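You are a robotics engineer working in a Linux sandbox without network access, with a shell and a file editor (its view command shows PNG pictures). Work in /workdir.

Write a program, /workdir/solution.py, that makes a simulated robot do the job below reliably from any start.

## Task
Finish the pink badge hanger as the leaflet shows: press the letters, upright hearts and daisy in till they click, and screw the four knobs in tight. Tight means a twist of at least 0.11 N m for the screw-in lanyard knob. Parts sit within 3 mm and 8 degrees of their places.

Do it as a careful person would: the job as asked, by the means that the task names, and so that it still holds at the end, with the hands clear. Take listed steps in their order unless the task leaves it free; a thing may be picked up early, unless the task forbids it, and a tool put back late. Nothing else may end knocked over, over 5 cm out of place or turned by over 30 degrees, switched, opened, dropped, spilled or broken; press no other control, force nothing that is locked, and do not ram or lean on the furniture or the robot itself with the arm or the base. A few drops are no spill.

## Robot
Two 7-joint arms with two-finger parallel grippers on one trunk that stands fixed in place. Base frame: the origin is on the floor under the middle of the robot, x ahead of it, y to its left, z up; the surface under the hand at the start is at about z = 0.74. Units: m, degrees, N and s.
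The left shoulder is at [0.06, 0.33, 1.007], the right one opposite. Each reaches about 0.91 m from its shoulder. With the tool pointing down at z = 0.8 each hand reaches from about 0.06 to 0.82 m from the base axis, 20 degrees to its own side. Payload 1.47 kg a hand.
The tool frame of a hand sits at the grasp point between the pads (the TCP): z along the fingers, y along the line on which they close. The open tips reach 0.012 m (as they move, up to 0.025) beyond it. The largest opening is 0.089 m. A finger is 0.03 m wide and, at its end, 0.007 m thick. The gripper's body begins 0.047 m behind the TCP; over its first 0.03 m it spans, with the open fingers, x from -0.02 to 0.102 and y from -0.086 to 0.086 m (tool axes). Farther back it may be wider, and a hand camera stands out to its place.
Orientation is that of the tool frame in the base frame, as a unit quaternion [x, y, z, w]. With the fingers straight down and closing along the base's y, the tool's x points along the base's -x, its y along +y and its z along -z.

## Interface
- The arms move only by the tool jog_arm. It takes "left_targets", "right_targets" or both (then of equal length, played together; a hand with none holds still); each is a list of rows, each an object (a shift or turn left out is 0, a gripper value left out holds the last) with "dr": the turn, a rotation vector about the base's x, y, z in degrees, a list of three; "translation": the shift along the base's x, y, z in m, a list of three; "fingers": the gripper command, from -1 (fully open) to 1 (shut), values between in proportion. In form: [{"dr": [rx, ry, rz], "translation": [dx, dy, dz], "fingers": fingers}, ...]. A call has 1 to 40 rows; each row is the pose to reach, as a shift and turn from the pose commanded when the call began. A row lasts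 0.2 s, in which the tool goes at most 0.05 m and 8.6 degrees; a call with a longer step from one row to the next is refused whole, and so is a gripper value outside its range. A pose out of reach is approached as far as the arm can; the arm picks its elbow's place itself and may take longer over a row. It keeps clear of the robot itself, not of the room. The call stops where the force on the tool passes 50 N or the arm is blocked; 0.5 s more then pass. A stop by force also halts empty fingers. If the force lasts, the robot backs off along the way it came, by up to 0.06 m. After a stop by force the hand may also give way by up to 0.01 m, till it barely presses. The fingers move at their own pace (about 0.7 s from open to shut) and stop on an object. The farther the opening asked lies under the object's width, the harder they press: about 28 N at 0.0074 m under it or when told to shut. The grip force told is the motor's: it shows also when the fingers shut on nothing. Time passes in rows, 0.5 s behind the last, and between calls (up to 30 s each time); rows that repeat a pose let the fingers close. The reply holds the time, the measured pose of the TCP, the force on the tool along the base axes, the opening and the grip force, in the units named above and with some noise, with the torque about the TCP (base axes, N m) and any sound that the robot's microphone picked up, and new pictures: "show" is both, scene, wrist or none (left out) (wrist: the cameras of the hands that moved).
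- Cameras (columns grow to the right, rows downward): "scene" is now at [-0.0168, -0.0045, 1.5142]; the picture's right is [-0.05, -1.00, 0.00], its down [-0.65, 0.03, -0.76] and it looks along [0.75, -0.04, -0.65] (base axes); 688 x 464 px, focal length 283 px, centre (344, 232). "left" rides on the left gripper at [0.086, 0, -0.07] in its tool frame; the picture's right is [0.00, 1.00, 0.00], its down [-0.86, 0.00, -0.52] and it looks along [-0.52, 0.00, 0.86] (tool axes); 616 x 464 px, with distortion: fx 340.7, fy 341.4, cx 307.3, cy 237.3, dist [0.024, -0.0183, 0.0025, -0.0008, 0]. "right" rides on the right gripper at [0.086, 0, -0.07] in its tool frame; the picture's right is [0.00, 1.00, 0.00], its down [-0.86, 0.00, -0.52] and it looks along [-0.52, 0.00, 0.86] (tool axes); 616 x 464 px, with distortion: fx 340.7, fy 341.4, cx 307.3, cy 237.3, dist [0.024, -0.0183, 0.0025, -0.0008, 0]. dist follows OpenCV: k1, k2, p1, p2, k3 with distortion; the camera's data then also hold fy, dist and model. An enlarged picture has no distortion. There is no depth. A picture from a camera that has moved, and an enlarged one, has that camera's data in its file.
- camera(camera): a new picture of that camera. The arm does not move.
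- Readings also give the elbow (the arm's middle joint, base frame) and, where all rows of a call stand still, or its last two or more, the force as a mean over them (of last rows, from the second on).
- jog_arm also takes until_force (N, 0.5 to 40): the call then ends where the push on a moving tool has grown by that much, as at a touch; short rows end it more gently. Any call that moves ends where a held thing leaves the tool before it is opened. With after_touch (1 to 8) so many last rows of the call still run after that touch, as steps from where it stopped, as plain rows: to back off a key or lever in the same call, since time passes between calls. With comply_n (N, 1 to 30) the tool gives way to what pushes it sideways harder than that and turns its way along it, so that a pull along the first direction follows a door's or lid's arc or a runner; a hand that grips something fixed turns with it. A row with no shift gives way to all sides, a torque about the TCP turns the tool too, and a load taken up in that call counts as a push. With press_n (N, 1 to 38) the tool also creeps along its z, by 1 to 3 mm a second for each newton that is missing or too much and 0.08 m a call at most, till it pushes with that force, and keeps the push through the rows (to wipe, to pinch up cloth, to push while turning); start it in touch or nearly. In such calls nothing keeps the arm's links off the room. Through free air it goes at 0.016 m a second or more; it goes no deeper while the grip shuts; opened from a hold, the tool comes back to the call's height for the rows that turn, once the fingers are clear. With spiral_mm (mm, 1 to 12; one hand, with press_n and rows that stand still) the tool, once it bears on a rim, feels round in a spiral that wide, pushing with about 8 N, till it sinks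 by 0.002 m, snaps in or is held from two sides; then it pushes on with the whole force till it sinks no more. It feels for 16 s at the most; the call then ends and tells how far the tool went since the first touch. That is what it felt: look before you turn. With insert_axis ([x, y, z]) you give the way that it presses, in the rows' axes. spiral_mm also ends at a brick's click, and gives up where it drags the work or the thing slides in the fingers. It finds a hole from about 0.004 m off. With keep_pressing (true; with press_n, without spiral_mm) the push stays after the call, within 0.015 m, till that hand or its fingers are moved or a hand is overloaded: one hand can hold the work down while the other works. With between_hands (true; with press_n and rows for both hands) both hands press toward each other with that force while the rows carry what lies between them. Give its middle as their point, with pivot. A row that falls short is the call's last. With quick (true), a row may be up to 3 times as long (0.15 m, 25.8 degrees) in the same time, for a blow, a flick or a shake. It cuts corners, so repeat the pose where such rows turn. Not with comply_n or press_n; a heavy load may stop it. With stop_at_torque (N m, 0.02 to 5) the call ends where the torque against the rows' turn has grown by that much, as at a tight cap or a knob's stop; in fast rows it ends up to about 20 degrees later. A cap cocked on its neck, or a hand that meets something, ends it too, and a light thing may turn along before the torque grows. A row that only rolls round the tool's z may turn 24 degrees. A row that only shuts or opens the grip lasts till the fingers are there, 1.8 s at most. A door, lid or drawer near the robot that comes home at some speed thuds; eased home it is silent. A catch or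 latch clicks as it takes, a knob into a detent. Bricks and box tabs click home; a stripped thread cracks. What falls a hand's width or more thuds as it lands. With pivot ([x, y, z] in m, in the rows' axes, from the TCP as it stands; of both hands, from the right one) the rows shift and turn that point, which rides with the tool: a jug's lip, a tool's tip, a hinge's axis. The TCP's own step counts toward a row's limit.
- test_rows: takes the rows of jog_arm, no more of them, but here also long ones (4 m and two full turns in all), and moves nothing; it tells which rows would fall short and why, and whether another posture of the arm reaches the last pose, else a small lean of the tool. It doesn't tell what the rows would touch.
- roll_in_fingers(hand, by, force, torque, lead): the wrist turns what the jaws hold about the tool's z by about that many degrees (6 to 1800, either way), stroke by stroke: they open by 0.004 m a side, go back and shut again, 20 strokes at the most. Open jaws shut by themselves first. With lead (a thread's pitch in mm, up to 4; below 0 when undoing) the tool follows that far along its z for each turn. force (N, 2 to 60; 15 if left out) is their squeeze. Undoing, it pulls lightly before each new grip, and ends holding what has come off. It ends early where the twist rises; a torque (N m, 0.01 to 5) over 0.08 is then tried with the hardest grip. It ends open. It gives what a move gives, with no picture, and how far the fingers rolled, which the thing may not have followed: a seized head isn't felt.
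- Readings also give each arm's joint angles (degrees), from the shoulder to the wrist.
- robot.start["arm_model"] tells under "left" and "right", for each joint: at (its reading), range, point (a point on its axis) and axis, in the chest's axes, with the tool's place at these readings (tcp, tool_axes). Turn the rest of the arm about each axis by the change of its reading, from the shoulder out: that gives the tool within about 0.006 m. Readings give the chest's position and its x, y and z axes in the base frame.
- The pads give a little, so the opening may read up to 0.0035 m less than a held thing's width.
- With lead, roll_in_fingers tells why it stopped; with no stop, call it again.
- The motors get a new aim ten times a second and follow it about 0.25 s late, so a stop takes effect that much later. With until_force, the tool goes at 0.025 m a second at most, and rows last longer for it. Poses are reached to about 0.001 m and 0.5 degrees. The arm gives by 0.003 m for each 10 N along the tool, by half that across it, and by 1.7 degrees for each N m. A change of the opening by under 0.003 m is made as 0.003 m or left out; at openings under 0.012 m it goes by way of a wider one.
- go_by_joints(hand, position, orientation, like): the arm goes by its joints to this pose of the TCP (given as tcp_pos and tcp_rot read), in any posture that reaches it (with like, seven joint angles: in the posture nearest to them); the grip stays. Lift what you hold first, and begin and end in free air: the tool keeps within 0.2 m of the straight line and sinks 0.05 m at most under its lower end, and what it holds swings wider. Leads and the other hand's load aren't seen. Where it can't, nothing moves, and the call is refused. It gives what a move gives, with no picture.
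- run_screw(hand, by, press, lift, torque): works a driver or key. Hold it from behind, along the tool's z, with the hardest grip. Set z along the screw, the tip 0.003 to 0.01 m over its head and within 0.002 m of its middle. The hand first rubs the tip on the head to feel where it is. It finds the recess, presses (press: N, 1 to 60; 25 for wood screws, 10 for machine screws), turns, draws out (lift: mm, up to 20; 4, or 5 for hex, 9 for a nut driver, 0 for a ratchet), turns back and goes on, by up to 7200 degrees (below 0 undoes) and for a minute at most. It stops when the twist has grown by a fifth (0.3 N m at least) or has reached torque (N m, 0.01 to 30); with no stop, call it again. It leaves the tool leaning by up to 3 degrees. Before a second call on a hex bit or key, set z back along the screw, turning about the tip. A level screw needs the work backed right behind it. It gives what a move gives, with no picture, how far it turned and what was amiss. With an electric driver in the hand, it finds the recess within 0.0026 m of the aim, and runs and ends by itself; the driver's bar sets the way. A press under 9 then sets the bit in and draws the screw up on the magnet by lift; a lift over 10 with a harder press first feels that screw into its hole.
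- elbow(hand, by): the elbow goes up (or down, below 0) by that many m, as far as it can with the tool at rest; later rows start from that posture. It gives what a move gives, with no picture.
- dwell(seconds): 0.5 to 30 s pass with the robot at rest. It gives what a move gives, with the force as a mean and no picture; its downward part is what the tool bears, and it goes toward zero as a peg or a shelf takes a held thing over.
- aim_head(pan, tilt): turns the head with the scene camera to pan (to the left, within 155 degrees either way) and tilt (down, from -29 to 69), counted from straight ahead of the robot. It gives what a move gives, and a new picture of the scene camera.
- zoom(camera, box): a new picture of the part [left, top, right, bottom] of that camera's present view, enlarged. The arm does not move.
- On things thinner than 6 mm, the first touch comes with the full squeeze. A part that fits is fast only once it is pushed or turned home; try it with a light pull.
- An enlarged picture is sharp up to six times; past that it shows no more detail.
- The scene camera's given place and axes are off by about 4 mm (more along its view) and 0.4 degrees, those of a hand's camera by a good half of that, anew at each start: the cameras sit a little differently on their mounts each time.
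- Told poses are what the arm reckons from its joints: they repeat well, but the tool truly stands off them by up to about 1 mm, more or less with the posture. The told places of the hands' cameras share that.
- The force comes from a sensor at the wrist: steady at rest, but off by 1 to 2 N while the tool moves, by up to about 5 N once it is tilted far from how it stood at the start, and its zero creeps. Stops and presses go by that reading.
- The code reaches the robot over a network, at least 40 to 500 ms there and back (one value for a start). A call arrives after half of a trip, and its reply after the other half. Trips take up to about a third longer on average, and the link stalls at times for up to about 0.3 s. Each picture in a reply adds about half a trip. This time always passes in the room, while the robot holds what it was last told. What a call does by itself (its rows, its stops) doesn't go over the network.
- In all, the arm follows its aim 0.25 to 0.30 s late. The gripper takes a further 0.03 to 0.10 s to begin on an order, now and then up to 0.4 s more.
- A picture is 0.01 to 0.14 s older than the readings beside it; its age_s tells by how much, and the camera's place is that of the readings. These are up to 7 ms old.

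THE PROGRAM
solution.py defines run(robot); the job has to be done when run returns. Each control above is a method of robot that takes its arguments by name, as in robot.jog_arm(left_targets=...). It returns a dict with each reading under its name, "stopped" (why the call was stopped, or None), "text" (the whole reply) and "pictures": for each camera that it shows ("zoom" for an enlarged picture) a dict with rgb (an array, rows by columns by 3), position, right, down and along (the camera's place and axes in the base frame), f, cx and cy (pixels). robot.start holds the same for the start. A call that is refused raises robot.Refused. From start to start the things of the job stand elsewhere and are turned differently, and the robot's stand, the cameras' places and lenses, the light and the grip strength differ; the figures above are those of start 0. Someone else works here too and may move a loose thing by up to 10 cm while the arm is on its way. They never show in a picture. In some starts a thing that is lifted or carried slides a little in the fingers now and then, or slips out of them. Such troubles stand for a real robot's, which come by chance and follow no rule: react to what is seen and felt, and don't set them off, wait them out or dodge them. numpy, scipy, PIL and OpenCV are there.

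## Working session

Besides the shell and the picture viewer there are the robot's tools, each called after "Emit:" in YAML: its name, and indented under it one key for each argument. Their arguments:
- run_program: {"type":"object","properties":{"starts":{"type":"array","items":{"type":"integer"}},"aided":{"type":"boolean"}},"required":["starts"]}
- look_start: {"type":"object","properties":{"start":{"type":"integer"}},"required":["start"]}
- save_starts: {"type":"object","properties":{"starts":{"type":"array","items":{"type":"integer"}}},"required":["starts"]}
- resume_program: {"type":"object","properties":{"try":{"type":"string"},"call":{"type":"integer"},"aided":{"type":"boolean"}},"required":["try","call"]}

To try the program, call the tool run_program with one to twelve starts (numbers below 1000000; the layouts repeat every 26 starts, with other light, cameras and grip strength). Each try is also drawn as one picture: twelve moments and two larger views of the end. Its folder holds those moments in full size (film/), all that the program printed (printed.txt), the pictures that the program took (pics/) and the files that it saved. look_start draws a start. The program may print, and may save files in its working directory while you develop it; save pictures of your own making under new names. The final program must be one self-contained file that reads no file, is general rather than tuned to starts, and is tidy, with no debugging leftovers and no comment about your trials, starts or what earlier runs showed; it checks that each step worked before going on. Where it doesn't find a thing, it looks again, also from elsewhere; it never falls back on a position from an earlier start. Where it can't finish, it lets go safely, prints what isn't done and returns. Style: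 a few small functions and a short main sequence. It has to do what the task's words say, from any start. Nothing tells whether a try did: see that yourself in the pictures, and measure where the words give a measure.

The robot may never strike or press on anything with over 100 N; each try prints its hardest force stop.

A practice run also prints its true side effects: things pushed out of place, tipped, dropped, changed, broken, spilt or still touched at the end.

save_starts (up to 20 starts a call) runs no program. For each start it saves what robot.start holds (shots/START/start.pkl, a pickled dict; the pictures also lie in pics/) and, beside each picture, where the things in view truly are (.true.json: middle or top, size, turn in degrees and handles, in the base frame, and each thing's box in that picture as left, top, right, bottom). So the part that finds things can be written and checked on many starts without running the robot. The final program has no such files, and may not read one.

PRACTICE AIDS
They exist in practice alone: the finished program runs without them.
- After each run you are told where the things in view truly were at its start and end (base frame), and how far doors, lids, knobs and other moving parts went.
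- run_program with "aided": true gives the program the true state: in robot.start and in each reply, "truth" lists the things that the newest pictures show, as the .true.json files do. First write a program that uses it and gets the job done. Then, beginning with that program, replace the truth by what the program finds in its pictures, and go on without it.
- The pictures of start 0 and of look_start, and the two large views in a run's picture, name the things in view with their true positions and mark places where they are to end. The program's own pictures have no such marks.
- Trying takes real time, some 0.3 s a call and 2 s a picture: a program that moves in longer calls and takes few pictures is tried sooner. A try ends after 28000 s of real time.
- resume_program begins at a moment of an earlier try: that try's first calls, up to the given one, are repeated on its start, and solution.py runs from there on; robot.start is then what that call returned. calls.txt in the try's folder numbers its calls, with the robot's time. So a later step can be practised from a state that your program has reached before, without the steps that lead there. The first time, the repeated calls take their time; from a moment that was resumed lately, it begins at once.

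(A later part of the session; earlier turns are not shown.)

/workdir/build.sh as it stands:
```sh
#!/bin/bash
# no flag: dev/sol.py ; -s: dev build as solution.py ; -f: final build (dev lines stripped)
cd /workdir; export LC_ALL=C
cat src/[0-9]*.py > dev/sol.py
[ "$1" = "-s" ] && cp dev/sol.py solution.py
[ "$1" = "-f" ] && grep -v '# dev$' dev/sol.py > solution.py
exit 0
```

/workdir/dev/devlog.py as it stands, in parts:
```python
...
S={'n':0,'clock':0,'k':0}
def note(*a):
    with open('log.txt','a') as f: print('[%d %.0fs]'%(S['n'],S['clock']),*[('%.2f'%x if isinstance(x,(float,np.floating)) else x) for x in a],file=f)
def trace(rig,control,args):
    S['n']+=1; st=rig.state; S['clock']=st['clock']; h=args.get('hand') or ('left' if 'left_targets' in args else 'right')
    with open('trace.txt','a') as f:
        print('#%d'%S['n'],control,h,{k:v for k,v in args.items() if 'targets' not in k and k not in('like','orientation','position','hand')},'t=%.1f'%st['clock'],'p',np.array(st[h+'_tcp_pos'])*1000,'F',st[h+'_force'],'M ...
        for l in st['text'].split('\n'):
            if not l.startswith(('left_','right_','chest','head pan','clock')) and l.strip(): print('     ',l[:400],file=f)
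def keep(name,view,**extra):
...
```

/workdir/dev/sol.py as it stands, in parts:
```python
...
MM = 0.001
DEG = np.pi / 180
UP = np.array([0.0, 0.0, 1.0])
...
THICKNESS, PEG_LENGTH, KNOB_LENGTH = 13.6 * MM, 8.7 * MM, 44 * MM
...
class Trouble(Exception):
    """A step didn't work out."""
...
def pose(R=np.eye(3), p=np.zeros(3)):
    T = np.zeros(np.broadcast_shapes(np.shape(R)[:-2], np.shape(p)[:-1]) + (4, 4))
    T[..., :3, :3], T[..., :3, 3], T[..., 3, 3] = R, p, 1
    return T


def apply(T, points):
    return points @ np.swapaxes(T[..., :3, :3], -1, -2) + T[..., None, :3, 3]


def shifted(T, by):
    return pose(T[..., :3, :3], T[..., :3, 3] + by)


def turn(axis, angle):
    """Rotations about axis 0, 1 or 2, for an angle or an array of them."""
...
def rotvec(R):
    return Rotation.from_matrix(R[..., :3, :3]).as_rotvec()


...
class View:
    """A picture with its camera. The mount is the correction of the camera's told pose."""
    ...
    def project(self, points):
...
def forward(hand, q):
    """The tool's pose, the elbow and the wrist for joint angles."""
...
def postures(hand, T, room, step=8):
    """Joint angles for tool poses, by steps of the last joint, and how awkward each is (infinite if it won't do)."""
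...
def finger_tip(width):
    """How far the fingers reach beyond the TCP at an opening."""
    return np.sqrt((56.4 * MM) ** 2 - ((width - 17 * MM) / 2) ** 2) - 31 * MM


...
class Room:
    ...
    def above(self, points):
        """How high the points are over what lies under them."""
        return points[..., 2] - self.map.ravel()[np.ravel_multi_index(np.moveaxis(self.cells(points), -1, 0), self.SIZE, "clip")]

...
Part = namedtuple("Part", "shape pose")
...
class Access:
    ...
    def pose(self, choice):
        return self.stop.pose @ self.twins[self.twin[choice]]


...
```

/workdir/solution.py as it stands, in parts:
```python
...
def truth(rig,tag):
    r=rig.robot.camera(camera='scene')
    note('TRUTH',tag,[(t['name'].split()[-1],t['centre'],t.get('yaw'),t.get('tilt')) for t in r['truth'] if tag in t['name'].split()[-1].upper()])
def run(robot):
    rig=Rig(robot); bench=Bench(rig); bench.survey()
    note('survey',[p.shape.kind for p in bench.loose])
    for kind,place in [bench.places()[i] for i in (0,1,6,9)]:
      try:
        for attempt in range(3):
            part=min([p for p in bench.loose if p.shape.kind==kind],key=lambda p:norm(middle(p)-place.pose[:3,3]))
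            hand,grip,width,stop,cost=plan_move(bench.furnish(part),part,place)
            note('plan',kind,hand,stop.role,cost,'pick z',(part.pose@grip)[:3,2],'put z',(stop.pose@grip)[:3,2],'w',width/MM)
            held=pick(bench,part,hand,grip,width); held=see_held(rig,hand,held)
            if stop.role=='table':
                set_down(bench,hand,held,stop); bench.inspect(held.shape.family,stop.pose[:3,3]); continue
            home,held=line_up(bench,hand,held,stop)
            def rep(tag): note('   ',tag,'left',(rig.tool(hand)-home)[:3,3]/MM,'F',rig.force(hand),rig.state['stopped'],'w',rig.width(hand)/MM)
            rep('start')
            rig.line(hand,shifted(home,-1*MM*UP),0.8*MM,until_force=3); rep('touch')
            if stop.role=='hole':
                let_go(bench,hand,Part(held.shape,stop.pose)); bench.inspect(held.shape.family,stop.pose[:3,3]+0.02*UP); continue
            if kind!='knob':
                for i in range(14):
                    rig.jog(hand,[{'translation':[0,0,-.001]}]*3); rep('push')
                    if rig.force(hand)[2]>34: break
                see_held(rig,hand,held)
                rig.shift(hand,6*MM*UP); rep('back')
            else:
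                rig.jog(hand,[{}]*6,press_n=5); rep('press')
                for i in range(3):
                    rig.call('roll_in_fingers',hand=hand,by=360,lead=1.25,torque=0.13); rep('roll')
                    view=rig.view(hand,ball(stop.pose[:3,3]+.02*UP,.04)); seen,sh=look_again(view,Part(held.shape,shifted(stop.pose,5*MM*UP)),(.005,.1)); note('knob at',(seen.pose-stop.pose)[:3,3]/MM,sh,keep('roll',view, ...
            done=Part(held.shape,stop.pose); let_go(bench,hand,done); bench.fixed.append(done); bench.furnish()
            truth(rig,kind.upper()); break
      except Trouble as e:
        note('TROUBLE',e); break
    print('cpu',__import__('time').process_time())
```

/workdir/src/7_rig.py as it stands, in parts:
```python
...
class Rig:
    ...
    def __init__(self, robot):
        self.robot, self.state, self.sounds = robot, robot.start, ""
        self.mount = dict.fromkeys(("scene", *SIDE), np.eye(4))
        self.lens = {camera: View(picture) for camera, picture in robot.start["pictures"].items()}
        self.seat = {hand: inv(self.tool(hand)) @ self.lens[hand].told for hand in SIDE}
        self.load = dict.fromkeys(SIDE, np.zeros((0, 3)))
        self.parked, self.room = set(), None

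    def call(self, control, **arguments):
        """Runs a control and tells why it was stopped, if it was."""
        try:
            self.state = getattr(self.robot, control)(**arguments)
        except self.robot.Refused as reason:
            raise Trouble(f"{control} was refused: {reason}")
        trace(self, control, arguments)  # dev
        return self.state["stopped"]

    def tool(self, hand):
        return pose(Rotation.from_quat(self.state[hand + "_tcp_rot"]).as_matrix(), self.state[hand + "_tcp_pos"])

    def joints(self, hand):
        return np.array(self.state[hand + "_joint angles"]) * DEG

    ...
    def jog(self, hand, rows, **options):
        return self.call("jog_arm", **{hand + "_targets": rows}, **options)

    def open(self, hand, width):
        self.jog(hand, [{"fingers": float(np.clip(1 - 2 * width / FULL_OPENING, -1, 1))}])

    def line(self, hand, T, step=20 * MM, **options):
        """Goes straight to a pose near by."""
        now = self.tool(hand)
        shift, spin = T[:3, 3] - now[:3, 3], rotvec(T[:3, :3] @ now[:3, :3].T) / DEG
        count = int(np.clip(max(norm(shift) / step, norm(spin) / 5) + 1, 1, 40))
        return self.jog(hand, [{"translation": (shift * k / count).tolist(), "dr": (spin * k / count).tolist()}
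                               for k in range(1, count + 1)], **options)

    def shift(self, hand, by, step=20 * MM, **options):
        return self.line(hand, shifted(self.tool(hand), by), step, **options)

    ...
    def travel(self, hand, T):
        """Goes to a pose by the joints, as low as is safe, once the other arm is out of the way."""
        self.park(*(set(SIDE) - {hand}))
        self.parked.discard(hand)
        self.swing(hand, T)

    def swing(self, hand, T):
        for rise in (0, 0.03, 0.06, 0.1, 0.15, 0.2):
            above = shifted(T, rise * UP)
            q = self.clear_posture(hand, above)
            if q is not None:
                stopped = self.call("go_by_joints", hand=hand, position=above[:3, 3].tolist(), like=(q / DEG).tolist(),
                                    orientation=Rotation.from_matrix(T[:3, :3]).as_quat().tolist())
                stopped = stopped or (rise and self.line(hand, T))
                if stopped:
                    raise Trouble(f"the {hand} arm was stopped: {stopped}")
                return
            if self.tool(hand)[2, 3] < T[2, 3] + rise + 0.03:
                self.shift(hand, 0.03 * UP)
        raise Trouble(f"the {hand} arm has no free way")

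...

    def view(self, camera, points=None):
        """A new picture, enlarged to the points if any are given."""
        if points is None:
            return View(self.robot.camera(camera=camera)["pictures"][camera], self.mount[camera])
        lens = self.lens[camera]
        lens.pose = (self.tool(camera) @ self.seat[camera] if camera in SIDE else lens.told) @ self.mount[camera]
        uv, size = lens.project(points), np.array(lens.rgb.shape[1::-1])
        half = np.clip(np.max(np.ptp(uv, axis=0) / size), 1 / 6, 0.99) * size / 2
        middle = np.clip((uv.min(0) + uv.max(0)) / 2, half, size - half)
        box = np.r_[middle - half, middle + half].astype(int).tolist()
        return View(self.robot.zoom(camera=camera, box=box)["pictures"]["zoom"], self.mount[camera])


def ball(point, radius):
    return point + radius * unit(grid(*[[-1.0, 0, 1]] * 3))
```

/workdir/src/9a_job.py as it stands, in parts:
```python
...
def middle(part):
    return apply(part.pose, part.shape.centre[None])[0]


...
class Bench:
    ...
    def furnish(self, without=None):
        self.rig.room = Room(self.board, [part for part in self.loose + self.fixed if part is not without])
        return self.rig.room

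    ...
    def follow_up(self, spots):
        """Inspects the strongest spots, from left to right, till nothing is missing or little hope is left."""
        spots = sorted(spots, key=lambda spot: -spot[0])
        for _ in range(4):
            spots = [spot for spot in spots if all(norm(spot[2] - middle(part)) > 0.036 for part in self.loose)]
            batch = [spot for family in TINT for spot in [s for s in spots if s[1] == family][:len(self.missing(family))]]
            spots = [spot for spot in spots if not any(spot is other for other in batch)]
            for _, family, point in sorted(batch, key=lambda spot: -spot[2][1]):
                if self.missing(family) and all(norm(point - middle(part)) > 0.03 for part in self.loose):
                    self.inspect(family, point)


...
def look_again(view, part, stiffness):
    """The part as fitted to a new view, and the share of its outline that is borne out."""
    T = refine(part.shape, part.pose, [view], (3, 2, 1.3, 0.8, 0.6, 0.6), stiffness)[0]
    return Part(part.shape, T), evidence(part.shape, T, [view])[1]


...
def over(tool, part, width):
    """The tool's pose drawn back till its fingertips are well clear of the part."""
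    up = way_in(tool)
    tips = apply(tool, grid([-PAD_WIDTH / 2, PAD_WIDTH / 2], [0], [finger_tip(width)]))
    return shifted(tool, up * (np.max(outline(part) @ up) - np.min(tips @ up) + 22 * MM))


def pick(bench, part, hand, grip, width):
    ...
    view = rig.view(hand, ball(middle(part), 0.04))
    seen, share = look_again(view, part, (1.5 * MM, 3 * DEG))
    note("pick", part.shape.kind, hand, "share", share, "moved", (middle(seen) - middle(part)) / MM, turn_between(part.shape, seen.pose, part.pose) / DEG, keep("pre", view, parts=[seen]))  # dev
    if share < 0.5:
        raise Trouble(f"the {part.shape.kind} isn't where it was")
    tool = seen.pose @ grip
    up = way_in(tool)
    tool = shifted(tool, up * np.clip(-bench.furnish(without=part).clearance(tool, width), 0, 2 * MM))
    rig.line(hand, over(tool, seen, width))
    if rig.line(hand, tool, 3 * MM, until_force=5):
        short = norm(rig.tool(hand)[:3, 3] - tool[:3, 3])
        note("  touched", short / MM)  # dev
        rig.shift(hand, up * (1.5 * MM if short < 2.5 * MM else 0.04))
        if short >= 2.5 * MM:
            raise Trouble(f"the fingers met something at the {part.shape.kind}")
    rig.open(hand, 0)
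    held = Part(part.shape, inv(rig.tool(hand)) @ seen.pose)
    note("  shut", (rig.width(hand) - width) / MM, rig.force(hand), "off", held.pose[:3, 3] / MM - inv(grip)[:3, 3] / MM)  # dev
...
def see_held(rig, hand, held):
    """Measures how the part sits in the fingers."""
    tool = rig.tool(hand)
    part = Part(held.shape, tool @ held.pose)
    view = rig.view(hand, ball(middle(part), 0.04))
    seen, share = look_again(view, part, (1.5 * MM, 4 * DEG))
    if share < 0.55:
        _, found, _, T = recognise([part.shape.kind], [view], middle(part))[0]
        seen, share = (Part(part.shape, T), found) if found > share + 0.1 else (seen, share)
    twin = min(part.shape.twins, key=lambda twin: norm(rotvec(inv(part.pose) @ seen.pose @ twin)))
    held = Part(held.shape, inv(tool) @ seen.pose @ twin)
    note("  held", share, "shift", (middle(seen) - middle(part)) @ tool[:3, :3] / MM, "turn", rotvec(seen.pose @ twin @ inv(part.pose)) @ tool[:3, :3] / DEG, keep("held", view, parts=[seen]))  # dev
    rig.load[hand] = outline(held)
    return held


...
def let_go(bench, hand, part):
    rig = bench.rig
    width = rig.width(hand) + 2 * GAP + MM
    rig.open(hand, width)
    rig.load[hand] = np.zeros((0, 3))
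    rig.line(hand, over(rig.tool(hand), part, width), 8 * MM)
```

View /workdir/v/m.png

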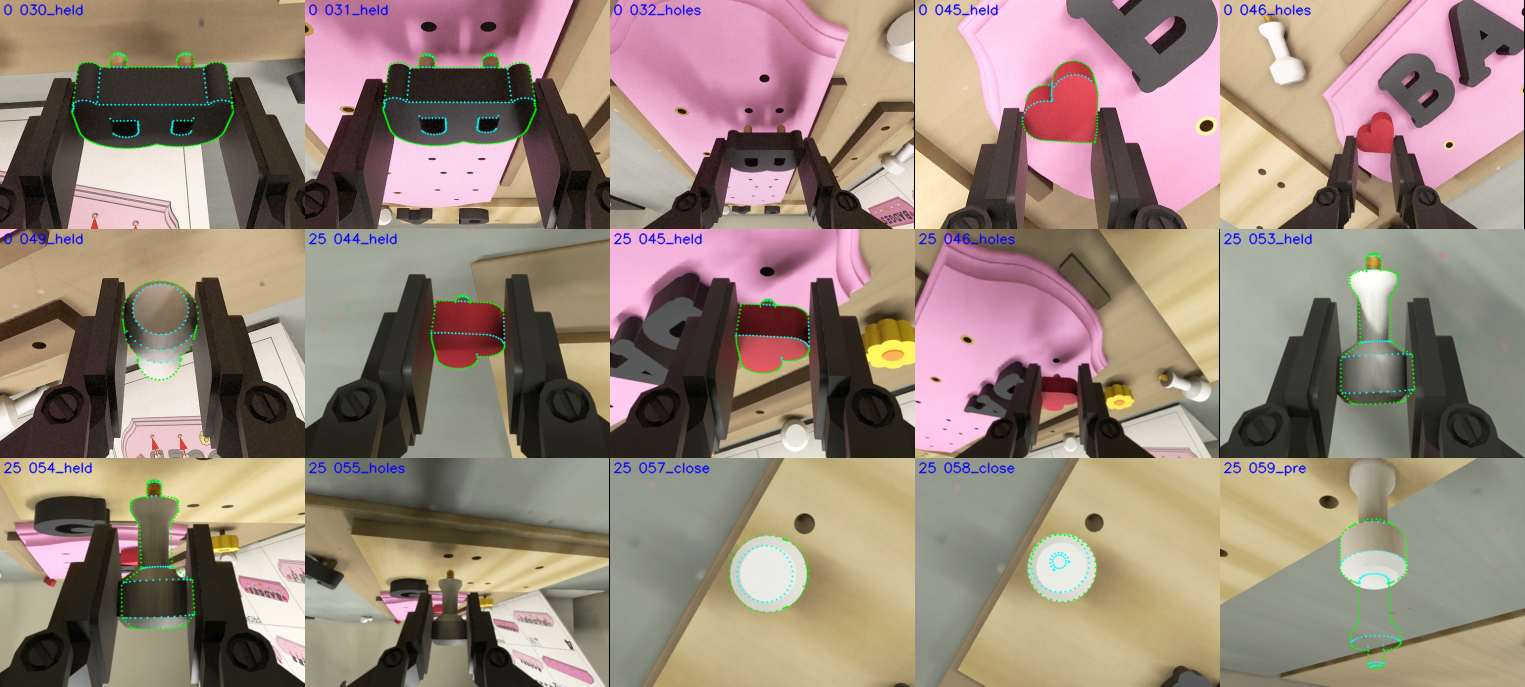

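```bash
cd /workdir && python - <<'E'
p='src/7_rig.py'; s=open(p).read()
s=s.replace('''        self.seat = {hand: inv(self.tool(hand))''','''        self.settled = {}
        self.seat = {hand: inv(self.tool(hand))''')
s=s.replace('''            raise Trouble(f"{control} was refused: {reason}")
''','''            note("refused", control, arguments, self.joints(arguments.get("hand", "left")) / DEG)  # dev
            raise Trouble(f"{control} was refused: {reason}")
        self.settled = {}
''')
s=s.replace('''    def tool(self, hand):
        return pose(Rotation.from_quat(self.state[hand + "_tcp_rot"]).as_matrix(), self.state[hand + "_tcp_pos"])
''','''    def tool(self, hand):
        told = pose(Rotation.from_quat(self.state[hand + "_tcp_rot"]).as_matrix(), self.state[hand + "_tcp_pos"])
        return self.settled.get(hand, told)
''')
s=s.replace('''                stopped = self.call("go_by_joints", hand=hand, position=above[:3, 3].tolist(), like=(q / DEG).tolist(),
                                    orientation=Rotation.from_matrix(T[:3, :3]).as_quat().tolist())
                stopped = stopped or (rise and self.line(hand, T))
''','''                stopped = self.go(hand, q) or (rise and self.line(hand, T))
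''')
s=s.replace('''    def swing(self, hand, T):''','''    def go(self, hand, q, splits=2):
        """Goes to these joint angles, in halves if the whole way is refused."""
        T = forward(hand, q)[0]
        try:
            stopped = self.call("go_by_joints", hand=hand, position=T[:3, 3].tolist(), like=(q / DEG).tolist(),
                                orientation=Rotation.from_matrix(T[:3, :3]).as_quat().tolist())
        except Trouble:
            if not splits:
                raise
            return self.go(hand, (self.joints(hand) + q) / 2, splits - 1) or self.go(hand, q, splits - 1)
        if abs(self.joints(hand) - q).max() > 15 * DEG: note("posture off", (self.joints(hand) - q) / DEG, q / DEG)  # dev
        return stopped

    def swing(self, hand, T):''')
a=s.index("    def view(self"); b=s.index("def ball")
s=s[:a]+'''    def view(self, camera, points=None):
        """A new picture, enlarged to the points if any are given. It also tells where the hand has come to rest."""
        if points is None:
            picture = self.robot.camera(camera=camera)["pictures"][camera]
        else:
            picture = self.robot.zoom(camera=camera, box=self.frame(camera, points))["pictures"]["zoom"]
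        view = View(picture, self.mount[camera])
        if camera in SIDE:
            before = self.tool(camera)  # dev
            self.settled[camera] = view.told @ inv(self.seat[camera])
            if norm((before - self.tool(camera))[:3, 3]) > 0.6 * MM: note("      settled by", (self.tool(camera) - before)[:3, 3] / MM, rotvec(self.tool(camera) @ inv(before)) / DEG)  # dev
        return view

    def frame(self, camera, points):
        lens = self.lens[camera]
        lens.pose = (self.tool(camera) @ self.seat[camera] if camera in SIDE else lens.told) @ self.mount[camera]
        uv, size = lens.project(points), np.array(lens.rgb.shape[1::-1])
        half = np.clip(np.max(np.ptp(uv, axis=0) / size), 1 / 6, 0.99) * size / 2
        centre = np.clip((uv.min(0) + uv.max(0)) / 2, half, size - half)
        return np.r_[centre - half, centre + half].astype(int).tolist()


'''+s[b:]
open(p,'w').write(s)
p='src/9a_job.py'; s=open(p).read()
s=s.replace('''    tool = rig.tool(hand)
    part = Part(held.shape, tool @ held.pose)
    view = rig.view(hand, ball(middle(part), 0.04))
''','''    view = rig.view(hand, apply(rig.tool(hand), ball(middle(held), 0.04)))
    tool = rig.tool(hand)
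    part = Part(held.shape, tool @ held.pose)
''')
s=s.replace('''    rig.line(hand, over(tool, seen, width))
    if rig.line''','''    if norm(np.cross((tool - rig.tool(hand))[:3, 3], up)) > 1.5 * MM:
        rig.line(hand, over(tool, seen, width))
    if rig.line''')
s+='''

def press_home(bench, part):
    """Presses on the pegs with the fingertips till the part clicks."""
    rig, shape = bench.rig, part.shape
    span = np.ptp(shape.pegs, axis=0)
    width = max(norm(span) - 7 * MM, 0)
    yaws = np.arctan2(span[1], span[0]) + np.array([0.5, -0.5]) * np.pi if span.any() else np.arange(8) * np.pi / 4
    tools = part.pose @ pose(turn(2, yaws) @ turn(0, np.pi), UP * (THICKNESS + finger_tip(width)))
    options = [((cost + 0.25 * norm(q - rig.joints(hand), axis=-1)).min(1) + 3 * (hand in rig.parked), hand)
               for hand in SIDE for q, cost in [postures(hand, tools, rig.room)]]
    cost, hand = min(options, key=lambda option: option[0].min())
    tool = tools[cost.argmin()]
    rig.travel(hand, shifted(tool, 0.022 * UP))
    rig.open(hand, width)
    rig.line(hand, shifted(tool, -2 * MM * UP), 2 * MM, until_force=3)
    note("  fingertips at", (rig.tool(hand) - tool)[:3, 3] / MM, hand)  # dev
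    return hand, tool
'''
open(p,'w').write(s)
s=open('solution.py').read()
a=s.index("            if stop.role=='hole':"); b=s.index("      except Trouble")
s=s[:a]+'''            if stop.role=='hole':
                part=Part(held.shape,home@held.pose); let_go(bench,hand,part); bench.loose.append(part); continue
            done=Part(held.shape,home@held.pose)
            if kind!='knob':
                if (rig.tool(hand)-home)[2,3]>4*MM:
                    rig.jog(hand,[{}]*2,press_n=9,spiral_mm=3,insert_axis=[0,0,-1]); rep('spiral')
                let_go(bench,hand,done); bench.fixed.append(done); bench.furnish()
                hand,home=press_home(bench,done)
                for n in (15,22,29,37):
                    rig.jog(hand,[{}]*12,press_n=n); rep('press%d'%n)
                note(list(rig.state)[16:])
                rig.shift(hand,0.035*UP)
            else:
                rig.jog(hand,[{}]*6,press_n=5); rep('press')
                for i in range(9):
                    rig.call('roll_in_fingers',hand=hand,by=360,lead=1.25,torque=0.13); rep('roll')
                    view=rig.view(hand,ball(stop.pose[:3,3]+.02*UP,.04)); seen,sh=look_again(view,Part(held.shape,shifted(stop.pose,max(7-1.25*i,0)*MM*UP)),(.005,.1)); note('knob at',(seen.pose-stop.pose)[:3,3]/MM,sh,keep('roll',view,parts=[seen]))
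                let_go(bench,hand,done); bench.fixed.append(done); bench.furnish()
            truth(rig,{'knob':'KNOB','heart':'HEART'}.get(kind,kind)); break
'''+s[b:]
s=s.replace("if tag in t['name'].split()[-1].upper()","if tag==t['name'].split()[-1].upper()").replace("(0,1,6,9)","(1,3,7,8,11)").replace("range(3)","range(4)").replace("rig.state['stopped'],'w'","str(rig.state['stopped'])[:20],'w'").replace("truth(rig,{'knob':'KNOB','heart':'HEART'}.get(kind,kind))","truth(rig,kind.upper())")
open('solution.py','w').write(s)
s=open('dev/devlog.py').read()
s=s.replace("if not l.startswith(('left_','right_','chest','head pan','clock')) and l.strip(): print('     ',l[:400],file=f)","if l.split(':')[0] not in st and l.strip() and 'joints allow' not in l and 'as much as was asked' not in l: print('     ',l[:600],file=f)\n        for k in st:\n            if k not in S.setdefault('keys',set(st)): print('      KEY',k,st[k],file=f)")
s=s.replace("'stop',st['stopped']","'stop',str(st['stopped'])[:150]")
open('dev/devlog.py','w').write(s)
E
./build.sh
```

```text
(no output)
```

Emit:
run_program:
  starts: [0,25]
  aided: true

```text
start 0: the program ran to its end; ended at 548 s after 219 calls; force stops 0; side effects: none; picture: runs/010_start0/film.png
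truly, at the start (base frame, m): pegged letter b middle [0.74, 0.178, 0.757], turned -4.0 degrees; pegged letter a middle [0.527, -0.312, 0.763], turned 180.0 degrees; pegged letter d middle [0.61, -0.312, 0.763], turned 0.0 degrees; pegged letter g middle [0.448, 0.243, 0.76], turned -16.0 degrees; pegged letter e middle [0.758, 0.271, 0.757], turned 55.0 degrees; pegged letter s middle [0.435, -0.203, 0.751], turned 177.0 degrees; wooden heart middle [0.472, 0.347, 0.759], turned 176.0 degrees; wooden heart middle [0.72, -0.182, 0.759], turned -57.0 degrees; wooden daisy middle [0.744, 0.087, 0.76], turned -134.0 degrees; screw-in lanyard knob middle [0.681, 0.163, 0.76], turned -34.0 degrees; screw-in lanyard knob middle [0.72, -0.264, 0.76], turned 84.0 degrees; screw-in lanyard knob middle [0.766, 0.01, 0.755], turned -9.0 degrees; screw-in lanyard knob middle [0.466, -0.354, 0.76], turned -114.0 degrees; drilled pink plaque middle [0.557, -0.025, 0.759], turned -90.0 degrees; badge hanger work board middle [0.602, -0.025, 0.75], turned -90.0 degrees
truly, at the end (base frame, m): pegged letter b middle [0.74, 0.178, 0.757], turned -4.0 degrees; pegged letter a middle [0.585, 0.051, 0.77], turned -90.0 degrees; pegged letter d middle [0.611, -0.312, 0.763], turned 0.0 degrees; pegged letter g middle [0.585, -0.051, 0.77], turned -90.0 degrees; pegged letter e middle [0.759, 0.271, 0.757], turned 55.0 degrees; pegged letter s middle [0.435, -0.203, 0.751], turned 177.0 degrees; wooden heart middle [0.473, 0.347, 0.759], turned 176.0 degrees; wooden heart middle [0.585, -0.198, 0.77], turned -93.0 degrees; wooden daisy middle [0.521, -0.026, 0.771], turned -175.0 degrees; screw-in lanyard knob middle [0.681, 0.163, 0.76], turned -35.0 degrees; screw-in lanyard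 knob middle [0.721, -0.264, 0.76], turned 84.0 degrees; screw-in lanyard knob middle [0.521, -0.091, 0.786], turned -172.0 degrees; screw-in lanyard knob middle [0.467, -0.354, 0.76], turned -114.0 degrees; drilled pink plaque middle [0.557, -0.026, 0.759], turned -90.0 degrees; badge hanger work board middle [0.603, -0.025, 0.75], turned -90.0 degrees; badge hanger leaflet middle [0.886, -0.01, 0.873], turned -90.0 degrees
cpu 21.145610256

start 25: the program ran to its end; ended at 121 s after 89 calls; force stops 1, the hardest at 50 N; side effects: none; picture: runs/010_start25/film.png
truly, at the start (base frame, m): pegged letter b middle [0.768, 0.176, 0.753], turned 98.0 degrees; pegged letter a middle [0.701, -0.542, 0.753], turned 174.0 degrees; pegged letter d middle [0.755, -0.407, 0.751], turned 173.0 degrees; pegged letter g middle [0.527, 0.162, 0.763], turned 0.0 degrees; pegged letter e middle [0.441, 0.196, 0.754], turned -115.0 degrees; pegged letter s middle [0.548, -0.565, 0.751], turned 66.0 degrees; wooden heart middle [0.747, 0.257, 0.759], turned 112.0 degrees; wooden heart middle [0.481, -0.488, 0.759], turned 157.0 degrees; wooden daisy middle [0.678, 0.049, 0.76], turned 61.0 degrees; screw-in lanyard knob middle [0.765, -0.115, 0.755], turned 34.0 degrees; screw-in lanyard knob middle [0.706, 0.109, 0.76], turned -93.0 degrees; screw-in lanyard knob middle [0.743, -0.25, 0.76], turned 143.0 degrees; screw-in lanyard knob middle [0.367, -0.41, 0.751], turned -146.0 degrees; drilled pink plaque middle [0.557, -0.125, 0.759], turned -90.0 degrees; badge hanger work board middle [0.602, -0.125, 0.75], turned -90.0 degrees
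truly, at the end (base frame, m): pegged letter a middle [0.586, -0.048, 0.77], turned -90.0 degrees; pegged letter g middle [0.527, 0.162, 0.763], turned 0.0 degrees; pegged letter e middle [0.441, 0.196, 0.754], turned -115.0 degrees; pegged letter s middle [0.548, -0.565, 0.751], turned 66.0 degrees; wooden heart middle [0.481, -0.488, 0.759], turned 157.0 degrees; wooden daisy middle [0.678, 0.049, 0.76], turned 61.0 degrees; screw-in lanyard knob middle [0.765, -0.115, 0.755], turned 33.0 degrees; screw-in lanyard knob middle [0.706, 0.109, 0.76], turned -94.0 degrees; screw-in lanyard knob middle [0.743, -0.25, 0.76], turned 143.0 degrees; drilled pink plaque middle [0.558, -0.124, 0.759], turned -90.0 degrees; fabric paint middle [0.474, 0.64, 0.831], turned -90.0 degrees; badge hanger work board middle [0.602, -0.125, 0.75], turned -90.0 degrees; folded painted t-shirt middle [0.502, 0.645, 0.771], turned -89.0 degrees; folded painted t-shirt middle [0.494, 0.637, 0.75], turned -91.0 degrees
cpu 16.56495937
```

```bash
cd /workdir; ls; ls runs; wc -l src/*; ls runs/010*
```

```text
build.sh
dev
pics
runs
shots
solution.py
src
start0
tab.py
v
002_start1
004_start0
005_start0
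005_start7
006_start7
007_start0
007_start1
007_start10
007_start11
007_start13
007_start14
007_start20
007_start22
007_start25
007_start3
007_start5
007_start8
008_start0
008_start5
009_start0
009_start25
010_start0
010_start25
   49 src/1_head.py
   55 src/2_outlines.py
  150 src/3_shapes.py
  221 src/4_vision.py
  119 src/5_arm.py
  151 src/6_plan.py
  161 src/7_rig.py
   89 src/8_board.py
   48 src/9_survey.py
  243 src/9a_job.py
 1286 total
runs/010_start0:
calls.txt
film
film.png
k001_head.pkl
k002_head.pkl
k003_wide.pkl
k004_close.pkl
k005_wide.pkl
k006_close.pkl
k007_wide.pkl
k008_close.pkl
k009_wide.pkl
k010_close.pkl
k011_wide.pkl
k012_close.pkl
k013_wide.pkl
k014_close.pkl
k015_wide.pkl
k016_close.pkl
k017_wide.pkl
k018_close.pkl
k019_wide.pkl
k020_close.pkl
k021_wide.pkl
k022_close.pkl
k023_wide.pkl
k024_close.pkl
k025_wide.pkl
k026_close.pkl
k027_wide.pkl
k028_close.pkl
k029_pre.pkl
k030_held.pkl
k031_held.pkl
k032_holes.pkl
k033_pre.pkl
k034_held.pkl
k035_held.pkl
k036_holes.pkl
k037_pre.pkl
k038_held.pkl
k039_held.pkl
k040_holes.pkl
k041_pre.pkl
k042_held.pkl
k043_held.pkl
k044_holes.pkl
k045_pre.pkl
k046_held.pkl
k047_held.pkl
k048_holes.pkl
k049_pre.pkl
k050_held.pkl
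k051_held.pkl
k052_holes.pkl
k053_roll.pkl
k054_roll.pkl
k055_roll.pkl
k056_roll.pkl
k057_roll.pkl
k058_roll.pkl
k059_roll.pkl
k060_roll.pkl
k061_roll.pkl
log.txt
pics
printed.txt
solution.py
trace.txt

runs/010_start25:
calls.txt
film
film.png
k001_head.pkl
k002_head.pkl
k003_wide.pkl
k004_close.pkl
k005_wide.pkl
k006_close.pkl
k007_wide.pkl
k008_close.pkl
k009_wide.pkl
k010_close.pkl
k011_wide.pkl
k012_close.pkl
k013_wide.pkl
k014_close.pkl
k015_wide.pkl
k016_close.pkl
k017_wide.pkl
k018_close.pkl
k019_wide.pkl
k020_close.pkl
k021_wide.pkl
k022_close.pkl
k023_wide.pkl
k024_close.pkl
k025_wide.pkl
k026_close.pkl
k027_wide.pkl
k028_close.pkl
k029_pre.pkl
k030_held.pkl
k031_held.pkl
k032_holes.pkl
k033_pre.pkl
log.txt
pics
printed.txt
solution.py
trace.txt
```

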